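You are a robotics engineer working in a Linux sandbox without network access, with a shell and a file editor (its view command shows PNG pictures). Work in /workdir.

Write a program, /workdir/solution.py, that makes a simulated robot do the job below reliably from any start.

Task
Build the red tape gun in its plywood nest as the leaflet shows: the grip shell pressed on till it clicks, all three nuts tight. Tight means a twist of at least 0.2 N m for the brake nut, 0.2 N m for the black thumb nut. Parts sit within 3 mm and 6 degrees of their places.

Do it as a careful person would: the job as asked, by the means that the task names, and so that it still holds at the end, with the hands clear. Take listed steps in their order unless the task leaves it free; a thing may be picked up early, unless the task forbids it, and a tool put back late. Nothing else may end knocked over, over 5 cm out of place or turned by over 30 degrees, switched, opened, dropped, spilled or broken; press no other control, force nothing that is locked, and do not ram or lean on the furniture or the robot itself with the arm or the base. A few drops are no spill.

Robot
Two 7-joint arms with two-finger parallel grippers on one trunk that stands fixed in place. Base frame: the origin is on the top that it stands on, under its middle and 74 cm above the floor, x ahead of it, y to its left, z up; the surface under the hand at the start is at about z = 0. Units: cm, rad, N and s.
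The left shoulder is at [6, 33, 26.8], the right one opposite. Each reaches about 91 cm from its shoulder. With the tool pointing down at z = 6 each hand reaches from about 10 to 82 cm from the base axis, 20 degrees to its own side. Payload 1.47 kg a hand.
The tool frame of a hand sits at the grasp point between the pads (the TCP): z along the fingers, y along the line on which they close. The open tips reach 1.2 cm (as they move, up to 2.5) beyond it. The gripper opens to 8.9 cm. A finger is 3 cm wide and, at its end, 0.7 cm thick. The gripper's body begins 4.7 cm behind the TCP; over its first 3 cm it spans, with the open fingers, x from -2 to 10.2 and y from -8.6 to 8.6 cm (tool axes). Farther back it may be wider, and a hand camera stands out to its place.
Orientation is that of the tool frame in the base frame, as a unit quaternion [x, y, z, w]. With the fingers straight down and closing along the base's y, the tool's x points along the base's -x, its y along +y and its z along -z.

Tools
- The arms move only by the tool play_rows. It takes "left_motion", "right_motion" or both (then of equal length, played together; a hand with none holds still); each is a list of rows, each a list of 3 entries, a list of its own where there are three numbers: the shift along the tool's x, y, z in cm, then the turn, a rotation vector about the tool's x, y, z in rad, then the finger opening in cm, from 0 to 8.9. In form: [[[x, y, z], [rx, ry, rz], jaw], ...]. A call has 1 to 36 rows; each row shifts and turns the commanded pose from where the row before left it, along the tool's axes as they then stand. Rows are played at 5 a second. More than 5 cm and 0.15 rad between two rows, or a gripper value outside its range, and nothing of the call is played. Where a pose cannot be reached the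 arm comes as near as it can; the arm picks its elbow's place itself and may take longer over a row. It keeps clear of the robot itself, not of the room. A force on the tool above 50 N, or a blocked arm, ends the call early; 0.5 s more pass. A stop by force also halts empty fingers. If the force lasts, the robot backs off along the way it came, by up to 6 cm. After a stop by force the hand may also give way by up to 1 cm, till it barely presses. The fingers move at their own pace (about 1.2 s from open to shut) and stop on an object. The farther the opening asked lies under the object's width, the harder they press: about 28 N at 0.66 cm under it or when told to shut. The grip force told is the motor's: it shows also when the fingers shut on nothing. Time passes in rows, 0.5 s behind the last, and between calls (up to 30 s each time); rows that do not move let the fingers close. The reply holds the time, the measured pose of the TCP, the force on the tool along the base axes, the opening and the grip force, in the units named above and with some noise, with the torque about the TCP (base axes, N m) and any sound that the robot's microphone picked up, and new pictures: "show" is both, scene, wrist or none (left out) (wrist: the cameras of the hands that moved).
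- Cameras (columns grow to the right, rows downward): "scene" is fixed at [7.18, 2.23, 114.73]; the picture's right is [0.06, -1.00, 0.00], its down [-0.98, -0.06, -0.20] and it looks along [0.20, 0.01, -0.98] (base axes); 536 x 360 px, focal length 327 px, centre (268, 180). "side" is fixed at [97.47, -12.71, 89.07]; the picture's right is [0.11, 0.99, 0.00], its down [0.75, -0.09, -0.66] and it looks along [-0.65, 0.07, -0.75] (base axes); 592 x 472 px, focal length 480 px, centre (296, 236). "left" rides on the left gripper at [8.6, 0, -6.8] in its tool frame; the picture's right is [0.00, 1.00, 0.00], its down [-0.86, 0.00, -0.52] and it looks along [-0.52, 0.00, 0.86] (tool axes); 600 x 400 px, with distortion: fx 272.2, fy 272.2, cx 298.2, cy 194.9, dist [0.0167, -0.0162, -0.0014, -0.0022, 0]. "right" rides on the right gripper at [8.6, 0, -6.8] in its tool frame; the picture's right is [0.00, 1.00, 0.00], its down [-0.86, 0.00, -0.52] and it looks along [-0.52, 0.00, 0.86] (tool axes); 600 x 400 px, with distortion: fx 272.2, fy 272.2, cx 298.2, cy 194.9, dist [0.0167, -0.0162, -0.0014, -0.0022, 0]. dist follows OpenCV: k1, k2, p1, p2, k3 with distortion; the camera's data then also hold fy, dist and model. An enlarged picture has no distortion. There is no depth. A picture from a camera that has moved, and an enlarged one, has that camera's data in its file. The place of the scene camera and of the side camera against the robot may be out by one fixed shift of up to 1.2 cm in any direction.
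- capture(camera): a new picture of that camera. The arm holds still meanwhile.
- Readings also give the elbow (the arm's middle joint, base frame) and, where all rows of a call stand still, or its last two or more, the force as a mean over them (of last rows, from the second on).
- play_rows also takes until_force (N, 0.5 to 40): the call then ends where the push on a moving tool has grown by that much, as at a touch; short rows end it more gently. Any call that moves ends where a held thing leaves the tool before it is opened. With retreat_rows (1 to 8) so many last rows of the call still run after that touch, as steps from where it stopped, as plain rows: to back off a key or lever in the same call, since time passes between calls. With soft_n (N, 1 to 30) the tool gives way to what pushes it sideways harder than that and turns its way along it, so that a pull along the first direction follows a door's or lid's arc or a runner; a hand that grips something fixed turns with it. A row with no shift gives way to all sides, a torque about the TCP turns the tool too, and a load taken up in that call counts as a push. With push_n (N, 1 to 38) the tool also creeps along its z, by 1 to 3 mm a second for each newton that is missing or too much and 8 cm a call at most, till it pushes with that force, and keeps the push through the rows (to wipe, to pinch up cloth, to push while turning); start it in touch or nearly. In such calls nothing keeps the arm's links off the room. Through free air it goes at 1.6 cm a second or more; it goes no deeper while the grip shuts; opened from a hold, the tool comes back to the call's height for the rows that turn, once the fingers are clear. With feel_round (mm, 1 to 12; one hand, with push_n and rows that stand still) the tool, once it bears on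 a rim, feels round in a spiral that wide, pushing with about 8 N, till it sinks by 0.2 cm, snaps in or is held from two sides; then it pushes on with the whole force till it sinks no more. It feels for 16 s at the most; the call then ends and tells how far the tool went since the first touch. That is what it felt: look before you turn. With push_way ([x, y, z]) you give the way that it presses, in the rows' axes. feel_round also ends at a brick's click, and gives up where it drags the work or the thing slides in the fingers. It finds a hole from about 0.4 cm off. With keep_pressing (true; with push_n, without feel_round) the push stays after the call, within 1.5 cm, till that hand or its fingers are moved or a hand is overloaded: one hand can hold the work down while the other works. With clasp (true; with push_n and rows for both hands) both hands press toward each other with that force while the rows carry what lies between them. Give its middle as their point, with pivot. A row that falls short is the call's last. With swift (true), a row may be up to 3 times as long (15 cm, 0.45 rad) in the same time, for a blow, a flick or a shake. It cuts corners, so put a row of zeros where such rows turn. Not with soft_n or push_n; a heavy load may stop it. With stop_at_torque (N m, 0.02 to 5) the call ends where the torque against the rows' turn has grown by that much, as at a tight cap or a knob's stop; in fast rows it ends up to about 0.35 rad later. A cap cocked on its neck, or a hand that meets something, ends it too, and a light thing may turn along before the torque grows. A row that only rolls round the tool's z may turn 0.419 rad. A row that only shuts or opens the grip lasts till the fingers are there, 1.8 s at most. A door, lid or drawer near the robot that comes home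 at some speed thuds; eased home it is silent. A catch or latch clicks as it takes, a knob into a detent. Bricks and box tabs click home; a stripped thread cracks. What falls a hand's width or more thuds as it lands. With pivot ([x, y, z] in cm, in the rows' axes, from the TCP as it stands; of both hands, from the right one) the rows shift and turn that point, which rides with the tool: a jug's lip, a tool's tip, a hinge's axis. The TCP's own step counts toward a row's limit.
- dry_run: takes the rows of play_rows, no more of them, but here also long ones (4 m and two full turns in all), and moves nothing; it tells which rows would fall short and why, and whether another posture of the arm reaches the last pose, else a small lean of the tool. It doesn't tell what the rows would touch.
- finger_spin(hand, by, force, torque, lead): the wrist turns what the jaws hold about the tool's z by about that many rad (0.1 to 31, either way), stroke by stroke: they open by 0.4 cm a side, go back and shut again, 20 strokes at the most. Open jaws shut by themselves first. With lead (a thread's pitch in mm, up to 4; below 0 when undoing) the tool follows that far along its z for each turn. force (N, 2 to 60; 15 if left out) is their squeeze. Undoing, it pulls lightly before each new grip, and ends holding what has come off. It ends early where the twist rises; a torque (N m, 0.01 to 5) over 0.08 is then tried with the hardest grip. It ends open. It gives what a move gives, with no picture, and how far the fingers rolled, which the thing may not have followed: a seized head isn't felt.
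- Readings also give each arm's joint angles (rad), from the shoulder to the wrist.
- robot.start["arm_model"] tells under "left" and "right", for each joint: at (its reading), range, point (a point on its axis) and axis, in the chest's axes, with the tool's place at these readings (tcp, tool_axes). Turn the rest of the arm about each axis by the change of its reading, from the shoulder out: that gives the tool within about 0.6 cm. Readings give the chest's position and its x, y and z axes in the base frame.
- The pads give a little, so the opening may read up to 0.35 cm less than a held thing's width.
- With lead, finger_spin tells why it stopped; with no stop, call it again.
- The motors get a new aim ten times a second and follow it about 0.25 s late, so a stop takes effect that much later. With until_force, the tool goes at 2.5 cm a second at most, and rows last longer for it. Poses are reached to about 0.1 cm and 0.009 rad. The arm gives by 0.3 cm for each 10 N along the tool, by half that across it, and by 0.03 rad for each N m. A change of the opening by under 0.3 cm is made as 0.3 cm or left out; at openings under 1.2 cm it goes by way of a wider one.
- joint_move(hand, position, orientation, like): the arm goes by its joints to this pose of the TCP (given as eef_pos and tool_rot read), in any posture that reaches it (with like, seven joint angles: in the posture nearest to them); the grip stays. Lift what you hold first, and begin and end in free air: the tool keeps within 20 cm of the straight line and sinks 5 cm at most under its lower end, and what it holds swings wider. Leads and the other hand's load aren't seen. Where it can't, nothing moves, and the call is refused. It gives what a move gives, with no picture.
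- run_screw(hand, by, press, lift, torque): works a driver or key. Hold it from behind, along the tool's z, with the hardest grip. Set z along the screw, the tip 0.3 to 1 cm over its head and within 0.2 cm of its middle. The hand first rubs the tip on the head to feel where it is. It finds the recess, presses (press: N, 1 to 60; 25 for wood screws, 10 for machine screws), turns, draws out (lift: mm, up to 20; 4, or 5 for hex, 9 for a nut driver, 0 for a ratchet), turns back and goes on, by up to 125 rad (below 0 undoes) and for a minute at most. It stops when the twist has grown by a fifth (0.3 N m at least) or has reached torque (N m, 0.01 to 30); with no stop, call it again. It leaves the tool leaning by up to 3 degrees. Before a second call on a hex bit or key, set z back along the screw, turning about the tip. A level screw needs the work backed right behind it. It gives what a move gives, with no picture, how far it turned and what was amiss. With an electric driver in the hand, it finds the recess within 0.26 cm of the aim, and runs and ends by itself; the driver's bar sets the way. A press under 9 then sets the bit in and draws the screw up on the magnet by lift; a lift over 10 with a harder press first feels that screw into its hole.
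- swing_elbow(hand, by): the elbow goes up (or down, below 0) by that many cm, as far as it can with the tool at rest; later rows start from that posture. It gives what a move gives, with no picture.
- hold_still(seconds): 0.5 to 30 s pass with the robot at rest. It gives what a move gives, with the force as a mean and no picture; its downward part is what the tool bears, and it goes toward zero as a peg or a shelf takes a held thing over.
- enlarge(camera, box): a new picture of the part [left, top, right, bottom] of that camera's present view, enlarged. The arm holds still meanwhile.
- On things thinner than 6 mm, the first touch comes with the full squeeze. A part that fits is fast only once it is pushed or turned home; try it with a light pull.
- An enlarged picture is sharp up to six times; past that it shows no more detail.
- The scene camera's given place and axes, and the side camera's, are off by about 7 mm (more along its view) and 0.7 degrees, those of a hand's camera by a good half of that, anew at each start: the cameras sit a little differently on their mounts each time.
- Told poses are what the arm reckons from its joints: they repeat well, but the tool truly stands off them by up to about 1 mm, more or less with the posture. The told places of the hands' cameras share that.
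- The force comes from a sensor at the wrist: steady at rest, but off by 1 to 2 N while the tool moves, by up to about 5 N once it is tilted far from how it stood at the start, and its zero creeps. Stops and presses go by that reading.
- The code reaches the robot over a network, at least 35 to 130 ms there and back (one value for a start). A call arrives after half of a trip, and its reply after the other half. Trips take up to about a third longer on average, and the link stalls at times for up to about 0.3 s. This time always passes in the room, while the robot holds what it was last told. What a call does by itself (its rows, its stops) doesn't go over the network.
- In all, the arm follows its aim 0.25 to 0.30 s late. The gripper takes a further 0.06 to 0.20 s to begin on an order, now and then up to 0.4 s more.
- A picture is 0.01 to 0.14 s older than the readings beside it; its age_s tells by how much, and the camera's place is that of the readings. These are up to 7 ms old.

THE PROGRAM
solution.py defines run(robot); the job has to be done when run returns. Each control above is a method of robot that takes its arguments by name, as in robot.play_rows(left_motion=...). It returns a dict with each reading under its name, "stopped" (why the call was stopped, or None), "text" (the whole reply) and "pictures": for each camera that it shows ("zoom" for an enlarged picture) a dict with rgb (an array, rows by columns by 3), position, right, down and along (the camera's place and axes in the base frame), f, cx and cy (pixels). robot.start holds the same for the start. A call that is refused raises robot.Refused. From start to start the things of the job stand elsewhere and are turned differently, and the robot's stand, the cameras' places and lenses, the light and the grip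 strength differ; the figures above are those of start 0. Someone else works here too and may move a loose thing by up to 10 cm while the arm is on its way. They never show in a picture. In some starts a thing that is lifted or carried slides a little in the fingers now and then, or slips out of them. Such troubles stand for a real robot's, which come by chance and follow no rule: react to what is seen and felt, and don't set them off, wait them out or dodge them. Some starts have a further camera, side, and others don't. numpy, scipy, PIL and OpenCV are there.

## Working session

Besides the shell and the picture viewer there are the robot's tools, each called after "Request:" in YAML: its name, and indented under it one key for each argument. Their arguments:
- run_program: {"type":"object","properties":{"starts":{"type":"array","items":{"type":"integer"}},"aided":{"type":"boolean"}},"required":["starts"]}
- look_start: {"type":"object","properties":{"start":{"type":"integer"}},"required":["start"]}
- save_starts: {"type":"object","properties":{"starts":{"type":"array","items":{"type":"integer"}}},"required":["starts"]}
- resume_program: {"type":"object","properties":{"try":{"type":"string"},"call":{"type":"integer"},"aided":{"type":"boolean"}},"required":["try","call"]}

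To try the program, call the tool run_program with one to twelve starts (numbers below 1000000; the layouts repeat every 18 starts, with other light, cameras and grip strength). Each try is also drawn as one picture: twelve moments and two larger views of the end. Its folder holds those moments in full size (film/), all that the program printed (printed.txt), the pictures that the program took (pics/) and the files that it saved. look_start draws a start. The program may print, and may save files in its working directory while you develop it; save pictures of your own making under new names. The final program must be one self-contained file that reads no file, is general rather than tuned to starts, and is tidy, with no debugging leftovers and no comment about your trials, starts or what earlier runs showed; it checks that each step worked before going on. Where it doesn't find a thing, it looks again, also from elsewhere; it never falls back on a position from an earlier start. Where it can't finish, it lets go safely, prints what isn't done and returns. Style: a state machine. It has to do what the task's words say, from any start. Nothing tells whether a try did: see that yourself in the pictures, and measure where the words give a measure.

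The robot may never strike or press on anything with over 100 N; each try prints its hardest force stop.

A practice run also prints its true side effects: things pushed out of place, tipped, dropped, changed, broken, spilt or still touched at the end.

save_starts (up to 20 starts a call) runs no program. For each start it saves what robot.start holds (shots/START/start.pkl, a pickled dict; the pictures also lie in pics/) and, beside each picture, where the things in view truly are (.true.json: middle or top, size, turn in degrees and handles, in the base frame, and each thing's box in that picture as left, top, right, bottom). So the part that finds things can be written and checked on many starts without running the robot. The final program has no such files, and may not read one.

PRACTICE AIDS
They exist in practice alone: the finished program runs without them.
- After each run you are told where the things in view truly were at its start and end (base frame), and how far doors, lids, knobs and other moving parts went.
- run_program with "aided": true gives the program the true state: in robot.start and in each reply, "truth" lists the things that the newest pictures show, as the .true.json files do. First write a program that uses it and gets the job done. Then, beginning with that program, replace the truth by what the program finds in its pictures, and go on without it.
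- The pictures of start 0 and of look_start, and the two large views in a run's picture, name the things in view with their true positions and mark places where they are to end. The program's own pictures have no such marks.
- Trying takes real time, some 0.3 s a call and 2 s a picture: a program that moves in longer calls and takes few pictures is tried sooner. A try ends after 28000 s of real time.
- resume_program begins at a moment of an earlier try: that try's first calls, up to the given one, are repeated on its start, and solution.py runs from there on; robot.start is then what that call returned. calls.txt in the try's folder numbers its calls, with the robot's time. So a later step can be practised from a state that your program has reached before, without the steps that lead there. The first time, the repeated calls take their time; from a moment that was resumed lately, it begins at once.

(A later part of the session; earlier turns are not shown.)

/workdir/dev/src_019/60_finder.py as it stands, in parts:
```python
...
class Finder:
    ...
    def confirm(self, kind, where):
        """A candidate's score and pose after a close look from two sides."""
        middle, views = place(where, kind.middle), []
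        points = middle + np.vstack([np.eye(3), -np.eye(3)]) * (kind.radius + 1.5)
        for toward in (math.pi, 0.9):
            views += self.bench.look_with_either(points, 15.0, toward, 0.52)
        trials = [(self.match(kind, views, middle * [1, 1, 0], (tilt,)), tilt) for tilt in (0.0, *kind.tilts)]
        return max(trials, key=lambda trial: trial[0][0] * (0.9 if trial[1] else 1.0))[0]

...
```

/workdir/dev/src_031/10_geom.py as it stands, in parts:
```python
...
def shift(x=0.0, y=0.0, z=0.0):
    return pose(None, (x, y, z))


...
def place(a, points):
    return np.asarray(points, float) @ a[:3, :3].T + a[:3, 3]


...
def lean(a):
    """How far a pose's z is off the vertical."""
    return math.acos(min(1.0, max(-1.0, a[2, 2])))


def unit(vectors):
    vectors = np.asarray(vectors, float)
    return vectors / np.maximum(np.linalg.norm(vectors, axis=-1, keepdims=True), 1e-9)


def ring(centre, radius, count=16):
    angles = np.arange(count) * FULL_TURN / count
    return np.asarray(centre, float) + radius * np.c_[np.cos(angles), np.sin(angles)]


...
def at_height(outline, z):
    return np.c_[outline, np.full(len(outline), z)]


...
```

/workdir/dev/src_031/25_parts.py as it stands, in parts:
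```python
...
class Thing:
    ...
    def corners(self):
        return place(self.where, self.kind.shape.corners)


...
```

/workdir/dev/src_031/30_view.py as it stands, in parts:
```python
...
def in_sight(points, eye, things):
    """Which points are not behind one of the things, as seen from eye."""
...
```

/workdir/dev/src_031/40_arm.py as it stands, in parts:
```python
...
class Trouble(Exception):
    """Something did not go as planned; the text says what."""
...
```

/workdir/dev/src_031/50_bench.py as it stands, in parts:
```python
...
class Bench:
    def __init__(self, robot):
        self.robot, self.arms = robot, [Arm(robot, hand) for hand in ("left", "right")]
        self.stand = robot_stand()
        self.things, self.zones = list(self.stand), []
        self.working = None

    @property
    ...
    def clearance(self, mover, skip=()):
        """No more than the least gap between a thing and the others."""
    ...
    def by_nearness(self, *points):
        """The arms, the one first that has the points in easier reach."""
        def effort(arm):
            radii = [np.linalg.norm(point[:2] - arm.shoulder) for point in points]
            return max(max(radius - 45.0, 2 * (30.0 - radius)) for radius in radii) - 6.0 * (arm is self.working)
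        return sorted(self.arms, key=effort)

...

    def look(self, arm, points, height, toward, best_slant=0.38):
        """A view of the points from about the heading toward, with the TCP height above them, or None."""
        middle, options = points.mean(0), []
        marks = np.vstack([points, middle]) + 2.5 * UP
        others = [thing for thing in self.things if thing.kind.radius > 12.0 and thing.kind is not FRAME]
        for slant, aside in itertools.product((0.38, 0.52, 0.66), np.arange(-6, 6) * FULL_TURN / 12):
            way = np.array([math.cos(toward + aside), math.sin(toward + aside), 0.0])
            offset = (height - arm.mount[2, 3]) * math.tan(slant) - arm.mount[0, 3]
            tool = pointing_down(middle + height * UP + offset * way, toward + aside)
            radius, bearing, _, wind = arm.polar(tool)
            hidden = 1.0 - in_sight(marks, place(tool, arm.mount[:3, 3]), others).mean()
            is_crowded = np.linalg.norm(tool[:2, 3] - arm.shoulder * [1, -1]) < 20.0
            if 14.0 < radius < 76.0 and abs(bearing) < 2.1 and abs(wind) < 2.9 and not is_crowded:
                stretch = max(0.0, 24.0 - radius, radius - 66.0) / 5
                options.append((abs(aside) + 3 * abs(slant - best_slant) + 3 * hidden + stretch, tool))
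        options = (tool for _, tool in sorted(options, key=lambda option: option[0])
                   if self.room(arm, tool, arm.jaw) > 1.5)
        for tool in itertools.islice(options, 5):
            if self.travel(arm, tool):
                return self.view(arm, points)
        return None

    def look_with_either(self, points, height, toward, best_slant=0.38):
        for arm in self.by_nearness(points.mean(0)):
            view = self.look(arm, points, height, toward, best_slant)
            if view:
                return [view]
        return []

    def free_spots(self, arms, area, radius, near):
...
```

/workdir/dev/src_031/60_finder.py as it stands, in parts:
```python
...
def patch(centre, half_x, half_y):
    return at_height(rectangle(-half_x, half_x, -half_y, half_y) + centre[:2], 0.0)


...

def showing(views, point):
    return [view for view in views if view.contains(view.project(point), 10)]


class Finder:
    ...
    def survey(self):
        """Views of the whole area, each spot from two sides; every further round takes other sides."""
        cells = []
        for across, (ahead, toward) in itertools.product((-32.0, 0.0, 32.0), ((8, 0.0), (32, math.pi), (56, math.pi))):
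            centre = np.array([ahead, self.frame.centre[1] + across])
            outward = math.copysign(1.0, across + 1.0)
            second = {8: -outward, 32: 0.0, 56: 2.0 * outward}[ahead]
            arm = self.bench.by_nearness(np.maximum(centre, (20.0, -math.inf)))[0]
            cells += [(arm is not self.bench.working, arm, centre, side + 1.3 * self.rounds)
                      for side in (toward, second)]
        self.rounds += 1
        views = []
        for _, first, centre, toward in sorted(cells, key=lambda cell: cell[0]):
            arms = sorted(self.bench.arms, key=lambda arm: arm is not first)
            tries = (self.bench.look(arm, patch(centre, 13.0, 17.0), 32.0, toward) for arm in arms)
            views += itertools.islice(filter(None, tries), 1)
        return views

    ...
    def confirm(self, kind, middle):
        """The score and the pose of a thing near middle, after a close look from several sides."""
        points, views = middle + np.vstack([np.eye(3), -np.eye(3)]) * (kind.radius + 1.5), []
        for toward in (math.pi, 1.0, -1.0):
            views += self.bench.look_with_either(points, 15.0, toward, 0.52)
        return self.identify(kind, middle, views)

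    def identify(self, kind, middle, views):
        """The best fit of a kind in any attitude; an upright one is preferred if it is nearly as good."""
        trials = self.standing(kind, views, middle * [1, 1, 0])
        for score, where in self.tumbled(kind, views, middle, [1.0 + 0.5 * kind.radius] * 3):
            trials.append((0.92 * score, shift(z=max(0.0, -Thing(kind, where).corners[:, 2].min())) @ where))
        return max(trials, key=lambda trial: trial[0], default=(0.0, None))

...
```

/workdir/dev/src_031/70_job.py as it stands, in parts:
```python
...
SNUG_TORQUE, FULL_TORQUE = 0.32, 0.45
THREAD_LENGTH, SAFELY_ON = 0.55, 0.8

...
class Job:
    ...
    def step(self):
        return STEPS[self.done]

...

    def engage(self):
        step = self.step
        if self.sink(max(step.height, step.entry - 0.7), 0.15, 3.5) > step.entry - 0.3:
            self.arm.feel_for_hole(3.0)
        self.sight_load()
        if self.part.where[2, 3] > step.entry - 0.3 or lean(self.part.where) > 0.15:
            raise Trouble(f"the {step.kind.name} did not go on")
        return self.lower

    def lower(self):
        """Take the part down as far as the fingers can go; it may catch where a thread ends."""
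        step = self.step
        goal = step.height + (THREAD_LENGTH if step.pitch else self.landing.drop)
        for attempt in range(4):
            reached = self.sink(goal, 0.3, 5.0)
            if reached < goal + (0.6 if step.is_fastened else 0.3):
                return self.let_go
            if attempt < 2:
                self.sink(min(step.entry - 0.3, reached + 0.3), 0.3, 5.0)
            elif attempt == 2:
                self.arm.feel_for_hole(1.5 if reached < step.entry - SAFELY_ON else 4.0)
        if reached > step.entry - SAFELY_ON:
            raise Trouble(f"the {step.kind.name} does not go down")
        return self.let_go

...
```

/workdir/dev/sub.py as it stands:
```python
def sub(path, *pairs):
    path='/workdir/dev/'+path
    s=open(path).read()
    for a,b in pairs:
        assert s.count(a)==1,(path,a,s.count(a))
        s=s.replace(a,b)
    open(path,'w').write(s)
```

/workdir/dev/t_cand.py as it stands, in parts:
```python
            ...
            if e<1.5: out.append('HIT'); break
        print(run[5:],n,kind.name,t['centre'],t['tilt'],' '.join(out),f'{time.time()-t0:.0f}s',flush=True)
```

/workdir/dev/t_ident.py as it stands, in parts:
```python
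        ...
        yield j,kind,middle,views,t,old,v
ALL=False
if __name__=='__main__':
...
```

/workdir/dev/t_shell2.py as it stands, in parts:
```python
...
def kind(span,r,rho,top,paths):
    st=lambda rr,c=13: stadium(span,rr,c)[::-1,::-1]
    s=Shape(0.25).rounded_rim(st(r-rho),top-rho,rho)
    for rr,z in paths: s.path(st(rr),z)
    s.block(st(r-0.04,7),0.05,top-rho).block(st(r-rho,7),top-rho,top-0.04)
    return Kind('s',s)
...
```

```bash
cd /workdir/dev; PYTHONPATH=.:$PYTHONPATH python - <<'E'
from sub import sub
sub('src/50_bench.py',('''        self.working = None
''','''        self.working, self.rounds = None, 0
'''),
('''    def look(self, arm, points, height, toward, best_slant=0.38):
        """A view of the points from about the heading toward, with the TCP height above them, or None."""
''','''    def look(self, arm, points, height, toward, best_slant=0.38, earlier=()):
        """A view of the points from about the heading toward, with the TCP height above them, or None.

        It is from another side than the earlier views.
        """
'''),
('''            hidden = 1.0 - in_sight(marks, place(tool, arm.mount[:3, 3]), others).mean()
            is_crowded = np.linalg.norm(tool[:2, 3] - arm.shoulder * [1, -1]) < 20.0
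            if 14.0 < radius < 76.0 and abs(bearing) < 2.1 and abs(wind) < 2.9 and not is_crowded:
''','''            eye = place(tool, arm.mount[:3, 3])
            is_new = all(unit(eye - middle) @ unit(view.camera[:3, 3] - middle) < math.cos(0.35) for view in earlier)
            is_crowded = np.linalg.norm(tool[:2, 3] - arm.shoulder * [1, -1]) < 20.0
            if 14.0 < radius < 76.0 and abs(bearing) < 2.1 and abs(wind) < 2.9 and is_new and not is_crowded:
                hidden = 1.0 - in_sight(marks, eye, others).mean()
'''),
('''    def look_with_either(self, points, height, toward, best_slant=0.38):
        for arm in self.by_nearness(points.mean(0)):
            view = self.look(arm, points, height, toward, best_slant)
            if view:
                return [view]
        return []
''','''    def look_with_either(self, points, height, toward, best_slant=0.38, earlier=()):
        for arm in self.by_nearness(points.mean(0)):
            view = self.look(arm, points, height, toward, best_slant, earlier)
            if view:
                return [view]
        return []

    def look_around(self, points, height, best_slant=0.38):
        """Views of the points from up to three sides, which change from one time to the next."""
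        views = []
        for toward in np.array([math.pi, 1.0, -1.0]) + 0.5 * (self.rounds % 3 - 1):
            views += self.look_with_either(points, height, toward, best_slant, views)
        self.rounds += 1
        return views
'''))
sub('src/60_finder.py',('''        points, views = middle + np.vstack([np.eye(3), -np.eye(3)]) * (kind.radius + 1.5), []
        for toward in (math.pi, 1.0, -1.0):
            views += self.bench.look_with_either(points, 15.0, toward, 0.52)
        return self.identify(kind, middle, views)
''','''        points = middle + np.vstack([np.eye(3), -np.eye(3)]) * (kind.radius + 1.5)
        return self.identify(kind, middle, self.bench.look_around(points, 15.0, 0.52))
'''),
('''        """The best fit of a kind in any attitude; an upright one is preferred if it is nearly as good."""
''','''        """The best fit of a kind in any attitude; an upright one is preferred, one that leans on nothing is not."""
'''),
('''            trials.append((0.92 * score, shift(z=max(0.0, -Thing(kind, where).corners[:, 2].min())) @ where))
''','''            thing = Thing(kind, shift(z=max(0.0, -Thing(kind, where).corners[:, 2].min())) @ where)
            trials.append((score * (0.92 if is_steady(thing) or self.bench.clearance(thing) < 0.5 else 0.7), thing.where))
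'''),
('''            views = []
            for toward in (math.pi, 1.0, -1.0):
                views += self.bench.look_with_either(patch(part.centre, 14.0, 14.0), 26.0, toward)
''','''            views = self.bench.look_around(patch(part.centre, 14.0, 14.0), 26.0)
'''),
('''def showing(views, point):''','''def is_steady(thing):
    """Whether a thing could lie about so on a flat top: tilting it further does not lower its middle."""
    ups = [unit(at_height(ring((0, 0), slope), 1.0)) for slope in (0.0, 0.1, 0.2, 0.35)]
    *near, far = (((thing.centre - thing.corners) @ up.T).max(0).min() for up in ups)
    return min(near) < far + 0.02 * thing.kind.radius


def showing(views, point):'''))
sub('src/70_job.py',('''    def engage(self):
''','''    def check_on_pin(self, depth):
        """The part has to be level, in line with its seat, and at least this deep on its pin."""
        where = self.part.where
        is_off = np.linalg.norm((where - self.seat)[:2, 3]) > OFF_PIN or lean(where) > 0.15
        if is_off or where[2, 3] > self.step.entry - depth:
            raise Trouble(f"the {self.part.kind.name} did not go on")

    def engage(self):
'''),
('''        if self.part.where[2, 3] > step.entry - 0.3 or lean(self.part.where) > 0.15:
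            raise Trouble(f"the {step.kind.name} did not go on")
''','''        self.check_on_pin(0.3)
'''),
('''            if reached < goal + (0.6 if step.is_fastened else 0.3):
                return self.let_go
''','''            if reached < goal + (0.6 if step.is_fastened else 0.3):
                self.check_on_pin(0.0)
                return self.let_go
'''),
('''        if reached > step.entry - SAFELY_ON:
            raise Trouble(f"the {step.kind.name} does not go down")
''','''        self.check_on_pin(SAFELY_ON)
'''),
('''THREAD_LENGTH, SAFELY_ON = 0.55, 0.8''','''THREAD_LENGTH, SAFELY_ON, OFF_PIN = 0.55, 0.8, 0.65'''))
sub('src/60_finder.py',('''            trials.append((score * (0.92 if is_steady(thing) or self.bench.clearance(thing) < 0.5 else 0.7), thing.where))
''','''            could_stay = is_steady(thing) or self.bench.clearance(thing) < 0.5
            trials.append((score * (0.92 if could_stay else 0.7), thing.where))
'''))
E
cd /workdir; sed -i 's/    j.finder.__dict__.setdefault(.leaflet./    j.bench.__dict__.setdefault("rounds",0)\n&/' dev/rv.py; awk 'length>120' dev/src/*.py
sed 's/if kind is not SHELL: continue/if kind is SHELL or not t: continue/; s/^ALL=False/ALL=True/' /tmp/t_ident_shell.py | sed "s/f'{time.time()-t0:.0f}s'/w is not None and ('steady',is_steady(Thing(kind,w)),round(j.bench.clearance(Thing(kind,w)),1))/" > /tmp/t_ident_other.py
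(timeout 560 python /tmp/t_ident_other.py runs/032_start* runs/029_start* runs/028_start* > /tmp/i1.txt 2>&1 ) & timeout 560 python /tmp/t_ident_other.py runs/025_start* runs/026_start* > /tmp/i2.txt 2>&1; wait; cat /tmp/i1.txt /tmp/i2.txt | sed 's/TRUE //; s/rel [0-9.]* //; s/np.True_/T/; s/np.False_/FALSE/; s/np.float64//' | cut -c1-170
```

```text
032_start30 v31 3 tape hub ([31.7, -12.2, 2.0], 0) old 0.58 new 0.58 ([31.7, -12.2, 2.0], 0) err 0.03 ('steady', T, (1.3))
032_start30 v34 3 brake nut ([51.1, -38.7, 0.8], 0) old 0.73 new 0.73 ([51.1, -38.8, 0.7], 0) err 0.14 ('steady', T, (5.6))
032_start30 v37 3 black thumb nut ([14.0, -1.1, 0.8], 0) old 0.71 new 0.71 ([14.1, -1.1, 0.7], 0) err 0.09 ('steady', T, (7.6))
032_start30 v40 3 spacer sleeve ([36.7, 49.3, 2.6], 0) old 0.66 new 0.66 ([36.6, 49.3, 2.6], 0) err 0.07 ('steady', T, (2.1))
032_start30 v43 3 tape guide ([21.7, 35.4, 2.5], 0) old 0.69 new 0.69 ([21.6, 35.5, 2.5], 0) err 0.16 ('steady', T, (0.6))
032_start30 v46 3 brake spring ([22.9, 15.9, 0.6], 0) old 0.55 new 0.55 ([23.0, 15.9, 0.6], 0) err 0.07 ('steady', T, (3.0))
032_start30 v73 3 tape wiper ([47.8, -5.0, 1.2], 90) old 0.59 new 0.59 ([47.8, -5.0, 1.1], 90) err 0.12 ('steady', T, (0.1))
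032_start30 v90 3 tape wiper ([48.0, 5.1, 1.4], 70) old 0.61 new 0.61 ([47.9, 5.2, 1.3], 70) err 0.15 ('steady', FALSE, (0.3))
032_start30 v101 3 tape wiper ([17.1, -10.6, 2.5], 0) old 0.68 new 0.68 ([17.1, -10.5, 2.5], 0) err 0.10 ('steady', T, (13.5))
032_start30 v119 3 tape guide ([16.3, 35.1, 1.2], 90) old 0.67 new 0.67 ([16.4, 35.2, 1.2], 90) err 0.12 ('steady', T, (1.0))
032_start30 v125 3 tape guide ([19.3, 35.1, 1.2], 90) old 0.59 new 0.58 ([19.6, 35.2, 1.2], 90) err 0.29 ('steady', T, (1.0))
032_start30 v150 3 tape guide ([24.5, -1.9, 2.0], 70) old 0.61 new 0.61 ([24.6, -1.9, 1.9], 70) err 0.08 ('steady', FALSE, (0.1))
032_start30 v159 3 tape guide ([17.2, -10.2, 2.5], 0) old 0.73 new 0.73 ([17.1, -10.1, 2.5], 0) err 0.14 ('steady', T, (10.5))
032_start31 v31 3 brake nut ([63.0, -42.7, 0.8], 0) old 0.79 new 0.79 ([63.0, -42.6, 0.8], 0) err 0.15 ('steady', T, inf)
032_start31 v34 3 black thumb nut ([56.3, -30.9, 0.8], 0) old 0.77 new 0.77 ([56.2, -30.8, 0.7], 0) err 0.11 ('steady', T, (4.5))
032_start31 v40 3 spacer sleeve ([32.6, 9.1, 1.5], 69) old 0.75 new 0.75 ([32.6, 9.1, 1.5], 110) err 0.04 ('steady', FALSE, (0.1))
032_start31 v52 3 tape guide ([55.2, 25.3, 2.5], 0) old 0.69 new 0.69 ([55.1, 25.3, 2.5], 0) err 0.10 ('steady', T, (3.2))
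032_start31 v55 3 brake spring ([23.2, -8.0, 0.6], 0) old 0.64 new 0.65 ([23.2, -8.0, 0.6], 0) err 0.06 ('steady', T, (2.5))
032_start31 v76 3 rubber roller ([45.9, 37.0, 2.5], 0) old 0.75 new 0.75 ([45.9, 37.0, 2.5], 0) err 0.06 ('steady', T, (4.5))
032_start31 v95 3 tape wiper ([15.4, 0.2, 2.5], 0) old 0.79 new 0.79 ([15.2, 0.3, 2.5], 0) err 0.25 ('steady', T, (3.5))
032_start31 v170 3 black thumb nut ([34.3, -26.4, 0.8], 0) old 0.74 new 0.74 ([34.3, -26.2, 0.7], 0) err 0.20 ('steady', T, (3.5))
032_start33 v31 3 tape hub ([35.0, -41.1, 2.0], 0) old 0.63 new 0.63 ([35.0, -41.2, 2.0], 0) err 0.08 ('steady', T, (3.7))
032_start33 v34 3 brake nut ([34.9, -59.7, 0.8], 0) old 0.79 new 0.79 ([34.9, -59.7, 0.7], 0) err 0.11 ('steady', T, (4.6))
032_start33 v37 3 brass washer ([26.8, 3.6, 2.0], 0) old 0.78 new 0.78 ([26.8, 3.6, 2.0], 0) err 0.03 ('steady', T, (0.1))
032_start33 v40 3 black thumb nut ([25.0, -33.4, 0.8], 0) old 0.57 new 0.57 ([25.0, -33.4, 0.7], 0) err 0.05 ('steady', T, (0.9))
032_start33 v43 3 black thumb nut ([43.3, -54.7, 0.8], 0) old 0.75 new 0.75 ([43.3, -54.7, 0.7], 0) err 0.10 ('steady', T, (9.5))
032_start33 v46 3 spacer sleeve ([39.1, 16.6, 3.6], 0) old 0.84 new 0.84 ([39.1, 16.6, 3.6], 0) err 0.04 ('steady', T, (0.0))
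032_start33 v49 3 tape guide ([21.2, -15.6, 2.5], 0) old 0.81 new 0.81 ([21.4, -15.5, 2.5], 0) err 0.18 ('steady', T, (2.2))
032_start33 v52 3 brake spring ([14.0, -8.1, 0.6], 0) old 0.67 new 0.67 ([14.0, -8.1, 0.6], 0) err 0.05 ('steady', T, inf)
032_start33 v165 3 tape roll ([11.2, -47.3, 2.4], 0) old 0.69 new 0.69 ([11.2, -47.4, 2.3], 0) err 0.10 ('steady', T, (3.2))
032_start33 v174 3 tape roll ([14.0, 6.9, 2.4], 0) old 0.71 new 0.71 ([14.0, 6.9, 2.3], 0) err 0.06 ('steady', T, (3.6))
032_start35 v31 3 tape hub ([31.9, -29.2, 2.0], 0) old 0.59 new 0.59 ([31.9, -29.2, 2.0], 0) err 0.05 ('steady', T, (5.3))
032_start35 v34 3 brake nut ([31.2, -21.0, 0.8], 0) old 0.77 new 0.77 ([31.2, -21.0, 0.7], 0) err 0.10 ('steady', T, inf)
032_start35 v37 3 tape guide ([26.6, 44.9, 2.5], 0) old 0.72 new 0.72 ([26.6, 45.0, 2.5], 0) err 0.05 ('steady', T, (2.4))
032_start35 v40 3 brake spring ([20.8, 32.7, 0.6], 0) old 0.62 new 0.60 ([20.8, 32.7, 0.6], 0) err 0.04 ('steady', T, (2.5))
029_start18 v31 3 brake nut ([51.0, -50.6, 0.8], 0) old 0.76 new 0.76 ([50.9, -50.6, 0.7], 0) err 0.09 ('steady', T, (9.6))
029_start18 v34 3 brass washer ([27.5, 11.2, 2.0], 0) old 0.72 new 0.72 ([27.6, 11.2, 2.0], 0) err 0.13 ('steady', T, (0.1))
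029_start18 v37 3 spacer sleeve ([39.5, 29.0, 2.6], 0) old 0.86 new 0.86 ([39.5, 29.0, 2.6], 0) err 0.03 ('steady', T, (1.9))
029_start18 v40 3 rubber roller ([47.8, -19.3, 2.5], 0) old 0.68 new 0.68 ([47.9, -19.4, 2.5], 0) err 0.15 ('steady', T, (0.2))
029_start18 v43 3 tape guide ([22.2, -7.6, 2.5], 0) old 0.73 new 0.73 ([22.2, -7.5, 2.5], 0) err 0.09 ('steady', T, (2.6))
029_start28 v31 3 tape hub ([20.1, -33.5, 2.0], 0) old 0.67 new 0.67 ([20.0, -33.5, 1.9], 0) err 0.08 ('steady', T, (3.4))
029_start28 v34 3 brake nut ([24.8, -18.8, 0.8], 0) old 0.74 new 0.73 ([24.8, -18.8, 0.6], 0) err 0.16 ('steady', T, (0.6))
029_start28 v37 3 brass washer ([27.5, 16.2, 2.0], 0) old 0.7 new 0.70 ([27.4, 16.2, 1.9], 0) err 0.12 ('steady', T, (0.1))
029_start28 v40 3 black thumb nut ([41.5, -47.0, 0.8], 0) old 0.66 new 0.67 ([41.5, -47.0, 0.8], 0) err 0.03 ('steady', T, (8.4))
029_start28 v43 3 spacer sleeve ([16.6, 24.1, 2.6], 0) old 0.74 new 0.74 ([16.6, 24.1, 2.6], 0) err 0.04 ('steady', T, (6.7))
029_start28 v46 3 tape guide ([44.3, 9.8, 2.5], 0) old 0.7 new 0.70 ([44.3, 9.8, 2.4], 0) err 0.11 ('steady', T, (1.0))
029_start28 v49 3 brake spring ([47.0, 36.6, 0.6], 0) old 0.62 new 0.62 ([46.9, 36.6, 0.6], 1) err 0.09 ('steady', T, inf)
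029_start28 v178 3 tape hub ([7.4, -9.5, 2.0], 0) old 0.61 new 0.61 ([7.4, -9.4, 1.9], 0) err 0.13 ('steady', T, (2.6))
029_start29 v31 3 tape hub ([20.9, -14.8, 2.0], 0) old 0.62 new 0.62 ([20.9, -14.7, 2.0], 0) err 0.09 ('steady', T, (1.7))
029_start29 v34 3 brake pad ([28.7, 35.6, 2.0], 0) old 0.8 new 0.80 ([28.6, 35.7, 2.0], 0) err 0.13 ('steady', T, (0.1))
029_start29 v37 3 brake nut ([18.4, -3.5, 0.8], 0) old 0.72 new 0.72 ([18.4, -3.4, 0.8], 0) err 0.15 ('steady', T, (6.8))
029_start29 v40 3 brass washer ([28.7, 23.8, 2.0], 0) old 0.69 new 0.69 ([28.7, 23.9, 2.0], 0) err 0.12 ('steady', T, (0.1))
029_start29 v43 3 black thumb nut ([38.9, -38.3, 0.8], 0) old 0.74 new 0.74 ([38.9, -38.3, 0.8], 0) err 0.06 ('steady', T, (6.2))
029_start29 v46 3 rubber roller ([22.5, 38.3, 2.5], 0) old 0.7 new 0.70 ([22.5, 38.3, 2.5], 0) err 0.05 ('steady', T, (1.2))
029_start44 v31 3 tape wiper ([39.3, 55.6, 1.7], 78) old 0.73 new 0.73 ([39.3, 55.6, 1.6], 78) err 0.13 ('steady', T, (0.0))
029_start44 v34 3 brake nut ([38.1, 16.6, 0.8], 0) old 0.84 new 0.84 ([38.0, 16.6, 0.8], 0) err 0.08 ('steady', T, (4.1))
029_start44 v37 3 brake spring ([46.0, 83.2, 0.6], 0) old 0.64 new 0.65 ([46.0, 83.1, 0.6], 0) err 0.12 ('steady', T, inf)
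028_start20 v31 3 tape hub ([24.0, -20.4, 2.0], 0) old 0.57 new 0.57 ([24.0, -20.4, 2.0], 0) err 0.05 ('steady', T, inf)
028_start20 v34 3 brake nut ([58.6, -20.0, 0.8], 0) old 0.68 new 0.68 ([58.6, -20.0, 0.7], 0) err 0.09 ('steady', T, inf)
028_start20 v37 3 brass washer ([28.4, 25.1, 2.0], 0) old 0.78 new 0.78 ([28.4, 25.1, 2.0], 0) err 0.03 ('steady', T, (0.2))
028_start20 v40 3 black thumb nut ([23.8, -11.8, 0.8], 0) old 0.65 new 0.65 ([23.8, -11.8, 0.7], 0) err 0.13 ('steady', T, (1.6))
028_start20 v43 3 spacer sleeve ([16.1, 21.8, 2.6], 0) old 0.77 new 0.77 ([16.1, 21.8, 2.6], 0) err 0.06 ('steady', T, (4.6))
028_start20 v46 3 rubber roller ([21.3, 17.5, 2.5], 0) old 0.76 new 0.76 ([21.2, 17.6, 2.5], 0) err 0.09 ('steady', T, (3.7))
028_start20 v49 3 brake spring ([37.2, 30.1, 1.6], 0) old 0.66 new 0.65 ([37.2, 30.1, 1.5], 0) err 0.14 ('steady', T, (-0.0))
028_start20 v79 3 tape wiper ([42.6, -0.2, 3.8], 11) old 0.72 new 0.72 ([42.7, -0.3, 3.8], 11) err 0.14 ('steady', T, (-0.0))
028_start20 v111 3 tape guide ([50.5, 13.9, 2.8], 31) old 0.26 new 0.44 ([49.6, 11.4, 3.1], 67) err 2.68 ('steady', FALSE, (-0.3))
028_start22 v31 3 brake nut ([36.5, -15.2, 0.8], 0) old 0.73 new 0.73 ([36.4, -15.1, 0.7], 0) err 0.12 ('steady', T, (2.4))
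028_start22 v40 3 tape guide ([16.7, 45.1, 2.5], 0) old 0.79 new 0.79 ([16.6, 45.1, 2.5], 0) err 0.11 ('steady', T, (6.7))
028_start22 v43 3 brake spring ([18.9, 23.3, 0.6], 0) old 0.69 new 0.69 ([18.8, 23.3, 0.6], 0) err 0.10 ('steady', T, inf)
028_start22 v97 3 tape wiper ([37.3, 23.3, 3.5], 0) old 0.83 new 0.83 ([37.3, 23.4, 3.5], 0) err 0.09 ('steady', T, (0.1))
028_start22 v117 3 tape guide ([54.3, 29.9, 1.2], 90) old 0.72 new 0.72 ([54.3, 30.0, 1.2], 90) err 0.08 ('steady', T, (2.6))
028_start22 v132 3 tape guide ([24.5, 0.9, 2.0], 70) old 0.64 new 0.64 ([24.5, 0.9, 1.9], 70) err 0.07 ('steady', FALSE, (0.1))
028_start22 v141 3 tape guide ([47.4, -36.4, 2.5], 0) old 0.63 new 0.63 ([47.2, -36.3, 2.4], 0) err 0.21 ('steady', T, (6.3))
028_start22 v205 3 black thumb nut ([25.0, -30.3, 0.8], 0) old 0.74 new 0.74 ([25.0, -30.3, 0.7], 0) err 0.14 ('steady', T, inf)
028_start22 v222 3 black thumb nut ([39.6, -6.2, 8.0], 0) old 0.63 new 0.63 ([39.5, -6.2, 8.0], 1) err 0.15 ('steady', T, (-0.2))
028_start23 v31 3 tape hub ([21.5, -31.8, 2.0], 0) old 0.58 new 0.58 ([21.4, -31.8, 2.1], 0) err 0.14 ('steady', T, (0.7))
028_start23 v34 3 brake nut ([44.8, -57.5, 0.8], 0) old 0.78 new 0.78 ([44.9, -57.5, 0.8], 0) err 0.07 ('steady', T, (7.2))
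028_start23 v43 3 black thumb nut ([27.2, -41.5, 0.8], 0) old 0.72 new 0.72 ([27.3, -41.5, 0.8], 0) err 0.11 ('steady', T, inf)
028_start23 v46 3 black thumb nut ([33.7, -60.3, 0.8], 0) old 0.7 new 0.70 ([33.8, -60.3, 0.8], 0) err 0.10 ('steady', T, (4.4))
028_start23 v99 3 tape wiper ([35.1, -42.2, 0.6], 90) old 0.68 new 0.68 ([35.1, -42.2, 0.5], 90) err 0.14 ('steady', T, (3.3))
028_start23 v108 3 tape wiper ([24.8, -6.4, 1.4], 70) old 0.69 new 0.69 ([24.8, -6.4, 1.3], 70) err 0.12 ('steady', FALSE, (0.0))
028_start23 v117 3 tape wiper ([17.2, 15.8, 2.5], 0) old 0.59 new 0.59 ([17.0, 15.9, 2.5], 0) err 0.21 ('steady', T, (13.7))
028_start23 v134 3 tape guide ([51.5, 1.9, 2.6], 49) old 0.27 new 0.71 ([51.4, 1.7, 2.5], 49) err 0.20 ('steady', FALSE, (-0.0))
028_start23 v227 3 tape guide ([14.6, -7.7, 2.5], 0) old 0.77 new 0.77 ([14.4, -7.8, 2.5], 0) err 0.21 ('steady', T, (6.8))
028_start23 v236 3 tape guide ([17.2, 16.1, 2.5], 0) old 0.64 new 0.64 ([17.1, 16.1, 2.5], 0) err 0.11 ('steady', T, inf)
028_start26 v31 3 tape hub ([18.1, 16.9, 2.0], 0) old 0.69 new 0.69 ([18.1, 16.9, 2.0], 0) err 0.06 ('steady', T, (4.3))
028_start26 v34 3 tape wiper ([39.3, 55.6, 1.7], 78) old 0.66 new 0.66 ([39.3, 55.6, 1.6], 77) err 0.13 ('steady', T, (-0.0))
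028_start26 v37 3 brake nut ([38.1, 16.6, 0.8], 0) old 0.81 new 0.81 ([38.1, 16.6, 0.8], 0) err 0.04 ('steady', T, (4.1))
028_start26 v40 3 black thumb nut ([15.9, -2.6, 0.8], 0) old 0.72 new 0.72 ([15.9, -2.6, 0.7], 0) err 0.09 ('steady', T, (9.7))
028_start26 v43 3 spacer sleeve ([12.8, 45.0, 2.6], 0) old 0.83 new 0.83 ([12.7, 45.0, 2.6], 0) err 0.05 ('steady', T, (2.8))
028_start26 v46 3 brake spring ([46.0, 83.2, 0.6], 0) old 0.63 new 0.63 ([45.9, 83.2, 0.6], 0) err 0.07 ('steady', T, inf)
028_start26 v83 3 tape wiper ([41.8, 19.3, 0.3], 90) old 0.68 new 0.68 ([41.8, 19.3, 0.4], 90) err 0.14 ('steady', T, (0.2))
028_start26 v89 3 tape wiper ([44.4, 19.2, 0.3], 90) old 0.67 new 0.67 ([44.4, 19.2, 0.4], 90) err 0.14 ('steady', T, (1.6))
028_start26 v98 3 tape wiper ([37.1, 54.1, 1.2], 70) old 0.69 new 0.69 ([37.2, 54.1, 1.3], 69) err 0.14 ('steady', FALSE, (0.1))
028_start26 v107 3 tape wiper ([50.3, 20.3, 2.5], 0) old 0.75 new 0.75 ([50.2, 20.1, 2.5], 0) err 0.20 ('steady', T, (5.6))
028_start26 v124 3 tape guide ([36.8, 41.0, 2.6], 90) old 0.69 new 0.69 ([36.9, 41.1, 2.5], 90) err 0.15 ('steady', T, (-0.0))
025_start10 v31 3 tape hub ([20.1, -33.5, 2.0], 0) old 0.6 new 0.60 ([19.9, -33.6, 2.0], 0) err 0.22 ('steady', T, (3.2))
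025_start10 v34 3 brake pad ([27.5, 28.0, 2.0], 0) old 0.84 new 0.84 ([27.5, 27.9, 2.0], 0) err 0.09 ('steady', T, (0.2))
025_start10 v37 3 brake nut ([24.8, -18.8, 0.8], 0) old 0.76 new 0.76 ([24.8, -18.9, 0.7], 0) err 0.14 ('steady', T, (0.4))
025_start10 v40 3 black thumb nut ([41.5, -47.0, 0.8], 0) old 0.81 new 0.81 ([41.5, -46.9, 0.8], 0) err 0.07 ('steady', T, (8.3))
025_start10 v43 3 spacer sleeve ([24.2, 17.9, 3.6], 0) old 0.81 new 0.81 ([24.1, 17.9, 3.6], 0) err 0.10 ('steady', T, (0.1))
025_start10 v46 3 rubber roller ([39.0, 35.2, 2.5], 0) old 0.78 new 0.78 ([39.0, 35.1, 2.5], 0) err 0.10 ('steady', T, (2.4))
025_start10 v49 3 tape guide ([44.3, 9.8, 2.5], 0) old 0.7 new 0.70 ([44.3, 9.7, 2.5], 0) err 0.13 ('steady', T, (1.0))
025_start10 v52 3 brake spring ([47.0, 36.6, 0.6], 0) old 0.67 new 0.68 ([47.1, 36.5, 0.6], 0) err 0.10 ('steady', T, inf)
025_start2 v31 3 tape roll ([22.6, -35.1, 2.4], 0) old 0.69 new 0.69 ([22.5, -35.1, 2.4], 0) err 0.08 ('steady', T, (4.4))
025_start2 v34 3 tape hub ([24.0, -20.4, 2.0], 0) old 0.61 new 0.61 ([24.0, -20.4, 2.0], 0) err 0.01 ('steady', T, inf)
025_start2 v37 3 brake nut ([58.6, -20.0, 0.8], 0) old 0.78 new 0.78 ([58.6, -20.0, 0.8], 0) err 0.06 ('steady', T, inf)
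025_start2 v46 3 black thumb nut ([23.8, -11.8, 0.8], 0) old 0.73 new 0.73 ([23.8, -11.8, 0.8], 0) err 0.04 ('steady', T, (1.6))
025_start2 v61 3 brake spring ([37.2, 30.1, 1.6], 0) old 0.64 new 0.65 ([37.2, 30.1, 1.3], 2) err 0.27 ('steady', T, (-0.2))
025_start2 v82 3 spacer sleeve ([31.6, 26.6, 3.6], 0) old 0.73 new 0.74 ([31.6, 26.6, 3.6], 0) err 0.05 ('steady', T, (0.1))
025_start2 v137 3 tape wiper ([47.0, 5.0, 1.6], 90) old 0.74 new 0.68 ([47.0, 5.0, 1.5], 90) err 0.11 ('steady', FALSE, (0.0))
025_start2 v146 3 tape wiper ([42.9, 15.6, 1.9], 90) old 0.77 new 0.70 ([42.8, 15.6, 1.8], 90) err 0.15 ('steady', T, (0.0))
025_start2 v155 3 tape wiper ([13.9, -6.3, 2.5], 0) old 0.74 new 0.74 ([14.0, -6.3, 2.5], 0) err 0.13 ('steady', T, (6.3))
025_start2 v175 3 tape guide ([50.6, 46.1, 0.4], 90) old 0.67 new 0.61 ([50.6, 46.1, 0.5], 90) err 0.11 ('steady', T, (2.9))
025_start2 v187 3 tape guide ([40.4, 22.5, 0.9], 90) old 0.73 new 0.67 ([40.4, 22.5, 1.0], 90) err 0.15 ('steady', T, (0.1))
025_start2 v196 3 tape guide ([29.5, -11.5, 1.2], 90) old 0.0 new 0.66 ([29.5, -11.6, 1.2], 90) err 0.11 ('steady', FALSE, (-0.0))
025_start2 v238 3 tape guide ([45.1, 13.9, 1.2], 90) old 0.0 new 0.66 ([45.1, 13.9, 1.3], 90) err 0.12 ('steady', FALSE, (-0.0))
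025_start2 v417 3 rubber roller ([25.5, 18.6, 1.4], 90) old 0.72 new 0.66 ([25.5, 18.6, 1.4], 90) err 0.02 ('steady', T, (0.0))
025_start2 v426 3 rubber roller ([14.0, 8.8, 2.5], 180) old 0.68 new 0.68 ([14.0, 8.8, 2.5], 0) err 0.04 ('steady', T, (10.0))
025_start2 v446 3 spacer sleeve ([14.1, 8.8, 2.6], 0) old 0.74 new 0.74 ([14.1, 8.8, 2.6], 0) err 0.03 ('steady', T, (10.8))
025_start2 v463 3 spacer sleeve ([39.6, 6.3, 2.0], 90) old 0.0 new 0.75 ([39.5, 6.3, 2.0], 90) err 0.06 ('steady', T, (-0.0))
025_start2 v469 3 spacer sleeve ([37.9, 3.6, 3.8], 0) old 0.0 new 0.74 ([39.6, 6.3, 2.0], 90) err 3.61 ('steady', T, (0.0))
025_start4 v31 3 brake nut ([36.5, -15.2, 0.8], 0) old 0.8 new 0.80 ([36.5, -15.2, 0.7], 0) err 0.07 ('steady', T, (2.4))
025_start4 v40 3 spacer sleeve ([49.6, 19.9, 2.6], 0) old 0.84 new 0.84 ([49.6, 19.9, 2.6], 0) err 0.06 ('steady', T, (1.9))
025_start4 v43 3 brake spring ([18.9, 23.3, 0.6], 0) old 0.73 new 0.73 ([18.9, 23.2, 0.6], 0) err 0.06 ('steady', T, inf)
025_start4 v366 3 tape wiper ([43.2, -2.0, 6.2], 14) old 0.0 new 0.77 ([43.3, -2.0, 6.2], 14) err 0.14 ('steady', FALSE, (-0.5))
025_start4 v632 3 tape guide ([16.9, 44.2, 2.5], 0) old 0.77 new 0.77 ([16.9, 44.3, 2.5], 0) err 0.10 ('steady', T, (6.1))
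025_start4 v641 3 tape guide ([27.4, 47.8, 1.2], 90) old 0.75 new 0.69 ([27.3, 47.8, 1.2], 90) err 0.08 ('steady', T, (2.2))
025_start4 v650 3 tape guide ([31.9, 24.6, 2.2], 90) old 0.75 new 0.69 ([31.9, 24.5, 2.1], 90) err 0.13 ('steady', T, (0.0))
025_start4 v689 3 tape guide ([56.0, 32.9, 1.2], 90) old 0.78 new 0.72 ([56.0, 32.9, 1.2], 90) err 0.06 ('steady', T, (4.2))
025_start4 v700 3 tape guide ([56.0, 45.6, 2.5], 0) old 0.8 new 0.80 ([56.0, 45.5, 2.5], 0) err 0.11 ('steady', T, inf)
025_start4 v708 3 tape guide ([29.0, 34.6, 2.4], 90) old 0.82 new 0.75 ([29.0, 34.6, 2.3], 90) err 0.11 ('steady', T, (-0.3))
025_start4 v725 3 tape guide ([34.4, 24.5, 2.2], 90) old 0.79 new 0.73 ([34.4, 24.5, 2.1], 90) err 0.12 ('steady', T, (-0.0))
025_start4 v738 3 rubber roller ([26.2, 20.4, 1.4], 90) old 0.83 new 0.76 ([26.2, 20.4, 1.4], 90) err 0.02 ('steady', T, (0.2))
025_start4 v747 3 rubber roller ([47.0, -38.5, 2.5], 0) old 0.87 new 0.87 ([47.0, -38.5, 2.4], 0) err 0.07 ('steady', T, (6.1))
025_start4 v764 3 spacer sleeve ([42.4, 15.9, 2.0], 90) old 0.86 new 0.79 ([42.4, 15.9, 2.0], 90) err 0.04 ('steady', T, (-0.0))
025_start4 v790 3 spacer sleeve ([47.3, 8.4, 2.6], 0) old 0.88 new 0.88 ([47.3, 8.4, 2.6], 0) err 0.03 ('steady', T, (0.4))
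025_start5 v31 3 tape wiper ([9.5, -8.0, 2.5], 0) old 0.83 new 0.83 ([9.6, -8.0, 2.5], 0) err 0.15 ('steady', T, (4.6))
025_start5 v34 3 brake nut ([44.8, -57.5, 0.8], 0) old 0.82 new 0.82 ([44.8, -57.5, 0.8], 0) err 0.05 ('steady', T, (8.6))
025_start5 v43 3 tape guide ([47.7, 25.2, 2.5], 0) old 0.77 new 0.77 ([47.8, 25.2, 2.5], 0) err 0.09 ('steady', T, (1.6))
025_start5 v88 3 tape wiper ([19.6, -9.5, 0.3], 90) old 0.81 new 0.74 ([19.6, -9.5, 0.4], 90) err 0.16 ('steady', T, (3.1))
025_start5 v97 3 tape wiper ([44.2, -5.9, 1.7], 90) old 0.78 new 0.72 ([44.3, -6.0, 1.8], 90) err 0.14 ('steady', T, (-0.0))
025_start5 v106 3 tape wiper ([17.0, -5.3, 2.5], 0) old 0.82 new 0.82 ([17.0, -5.2, 2.5], 0) err 0.08 ('steady', T, (5.6))
025_start5 v123 3 tape guide ([58.7, 23.8, 1.2], 90) old 0.7 new 0.64 ([58.8, 23.8, 1.2], 91) err 0.11 ('steady', T, inf)
025_start5 v136 3 tape guide ([58.8, 22.9, 1.2], 90) old 0.76 new 0.69 ([58.9, 22.9, 1.2], 90) err 0.12 ('steady', T, inf)
025_start5 v164 3 tape guide ([14.0, -8.1, 1.2], 90) old 0.76 new 0.70 ([14.1, -8.1, 1.2], 90) err 0.09 ('steady', T, (8.5))
025_start5 v174 3 tape guide ([15.1, -14.2, 1.2], 90) old 0.71 new 0.65 ([15.1, -14.3, 1.2], 90) err 0.07 ('steady', T, (6.4))
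025_start5 v186 3 tape guide ([13.8, -16.4, 1.2], 90) old 0.76 new 0.70 ([13.9, -16.5, 1.2], 90) err 0.11 ('steady', T, (6.5))
025_start5 v195 3 rubber roller ([19.0, 12.4, 1.4], 90) old 0.78 new 0.71 ([19.0, 12.4, 1.4], 90) err 0.05 ('steady', T, (4.5))
025_start5 v204 3 rubber roller ([14.1, 6.9, 2.5], 0) old 0.84 new 0.84 ([14.1, 6.9, 2.5], 0) err 0.03 ('steady', T, (9.0))
025_start5 v224 3 spacer sleeve ([49.9, -0.3, 0.6], 90) old 0.86 new 0.79 ([49.9, -0.3, 0.7], 90) err 0.06 ('steady', T, (0.1))
025_start5 v233 3 spacer sleeve ([24.4, -5.9, 0.6], 90) old 0.77 new 0.70 ([24.4, -5.9, 0.7], 90) err 0.07 ('steady', T, (0.0))
025_start5 v242 3 spacer sleeve ([14.0, 9.8, 0.6], 90) old 0.85 new 0.78 ([14.1, 9.8, 0.7], 90) err 0.08 ('steady', T, (10.8))
025_start5 v251 3 spacer sleeve ([17.1, 6.8, 2.6], 0) old 0.83 new 0.83 ([17.1, 6.7, 2.6], 0) err 0.08 ('steady', T, (12.2))
025_start5 v276 3 spacer sleeve ([37.9, -16.5, 3.8], 0) old 0.0 new 0.00 False  False
025_start5 v282 3 spacer sleeve ([49.6, -5.4, 0.6], 90) old 0.75 new 0.70 ([49.5, -5.4, 0.7], 90) err 0.10 ('steady', T, (0.3))
026_start0 v31 3 brake nut ([51.0, -50.6, 0.8], 0) old 0.82 new 0.82 ([51.0, -50.6, 0.7], 0) err 0.07 ('steady', T, (9.2))
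026_start0 v34 3 black thumb nut ([37.2, -55.4, 0.8], 0) old 0.81 new 0.81 ([37.2, -55.4, 0.7], 0) err 0.06 ('steady', T, (4.4))
026_start0 v65 3 tape wiper ([30.4, 15.5, 3.5], 0) old 0.8 new 0.80 ([30.5, 15.4, 3.5], 0) err 0.10 ('steady', T, (0.1))
026_start0 v73 3 tape wiper ([35.5, 11.7, 1.6], 90) old 0.72 new 0.72 ([35.5, 11.7, 1.4], 90) err 0.19 ('steady', T, (0.1))
026_start0 v82 3 tape wiper ([34.5, 9.2, 1.4], 90) old 0.72 new 0.72 ([34.5, 9.2, 1.3], 90) err 0.11 ('steady', T, (0.1))
026_start0 v92 3 tape wiper ([16.4, 5.0, 0.3], 90) old 0.66 new 0.66 ([16.3, 5.1, 0.4], 90) err 0.18 ('steady', T, (7.8))
026_start0 v101 3 tape wiper ([56.0, -36.1, 0.3], 90) old 0.74 new 0.74 ([56.0, -36.1, 0.4], 90) err 0.15 ('steady', T, inf)
026_start0 v110 3 tape wiper ([13.9, 8.8, 0.3], 90) old 0.68 new 0.68 ([13.9, 8.9, 0.5], 90) err 0.19 ('steady', T, (6.1))
026_start0 v202 3 tape guide ([42.2, -15.8, 3.5], 90) old 0.61 new 0.61 ([42.2, -15.7, 3.5], 90) err 0.08 ('steady', FALSE, (-0.1))
026_start0 v211 3 tape guide ([13.9, 9.0, 2.5], 0) old 0.77 new 0.77 ([13.9, 8.9, 2.5], 0) err 0.07 ('steady', T, (6.4))
026_start0 v219 3 tape guide ([42.3, -7.5, 2.6], 90) old 0.66 new 0.66 ([42.4, -7.5, 2.5], 90) err 0.11 ('steady', T, (-0.6))
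026_start0 v228 3 tape guide ([34.5, 9.4, 2.2], 90) old 0.65 new 0.65 ([34.6, 9.5, 2.1], 90) err 0.14 ('steady', T, (0.1))
026_start0 v237 3 tape guide ([19.7, -9.2, 2.5], 0) old 0.75 new 0.75 ([19.8, -9.2, 2.5], 0) err 0.15 ('steady', T, (4.3))
026_start0 v245 3 tape guide ([16.8, -2.5, 2.5], 0) old 0.75 new 0.75 ([16.9, -2.4, 2.5], 0) err 0.11 ('steady', T, (3.4))
026_start0 v262 3 rubber roller ([49.1, -24.3, 1.4], 90) old 0.61 new 0.61 ([49.0, -24.3, 1.4], 90) err 0.06 ('steady', T, (0.1))
026_start0 v271 3 rubber roller ([14.0, 8.9, 2.5], 0) old 0.76 new 0.76 ([14.0, 8.9, 2.5], 0) err 0.03 ('steady', T, (10.0))
026_start11 v31 3 brake pad ([28.7, 35.6, 2.0], 0) old 0.85 new 0.86 ([28.8, 35.6, 2.0], 0) err 0.07 ('steady', T, (0.0))
026_start11 v34 3 brake nut ([18.4, -3.5, 0.8], 0) old 0.71 new 0.71 ([18.5, -3.6, 0.7], 0) err 0.12 ('steady', T, (6.8))
026_start11 v37 3 brass washer ([28.7, 23.8, 2.0], 0) old 0.78 new 0.77 ([28.8, 23.8, 2.0], 0) err 0.12 ('steady', T, (0.1))
026_start11 v40 3 black thumb nut ([24.1, -29.0, 0.8], 0) old 0.73 new 0.73 ([24.3, -29.1, 0.7], 0) err 0.19 ('steady', T, inf)
026_start11 v43 3 black thumb nut ([38.9, -38.3, 0.8], 0) old 0.79 new 0.79 ([38.9, -38.3, 0.7], 0) err 0.06 ('steady', T, (7.7))
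026_start11 v46 3 spacer sleeve ([33.1, 45.1, 2.6], 0) old 0.82 new 0.82 ([33.2, 45.2, 2.6], 0) err 0.11 ('steady', T, (5.3))
026_start11 v49 3 spacer sleeve ([45.7, 44.1, 2.6], 0) old 0.74 new 0.74 ([45.8, 44.2, 2.6], 0) err 0.10 ('steady', T, (4.4))
026_start11 v52 3 rubber roller ([22.4, 38.3, 2.5], 0) old 0.64 new 0.64 ([22.5, 38.3, 2.5], 0) err 0.14 ('steady', T, (1.4))
026_start11 v55 3 tape guide ([48.0, 34.1, 3.5], 0) old 0.75 new 0.75 ([48.0, 34.2, 3.5], 0) err 0.13 ('steady', T, (0.0))
026_start11 v58 3 brake spring ([18.0, 24.0, 0.6], 0) old 0.7 new 0.70 ([18.0, 24.0, 0.6], 0) err 0.04 ('steady', T, inf)
026_start11 v118 3 tape wiper ([19.3, 4.4, 0.3], 90) old 0.68 new 0.68 ([19.3, 4.4, 0.4], 90) err 0.16 ('steady', T, (3.2))
026_start11 v127 3 tape wiper ([29.5, -9.5, 1.7], 90) old 0.69 new 0.69 ([29.5, -9.5, 1.8], 90) err 0.11 ('steady', T, (-0.0))
026_start11 v136 3 tape wiper ([14.0, 8.9, 2.5], 0) old 0.8 new 0.80 ([13.9, 8.8, 2.5], 0) err 0.14 ('steady', T, (6.4))
```

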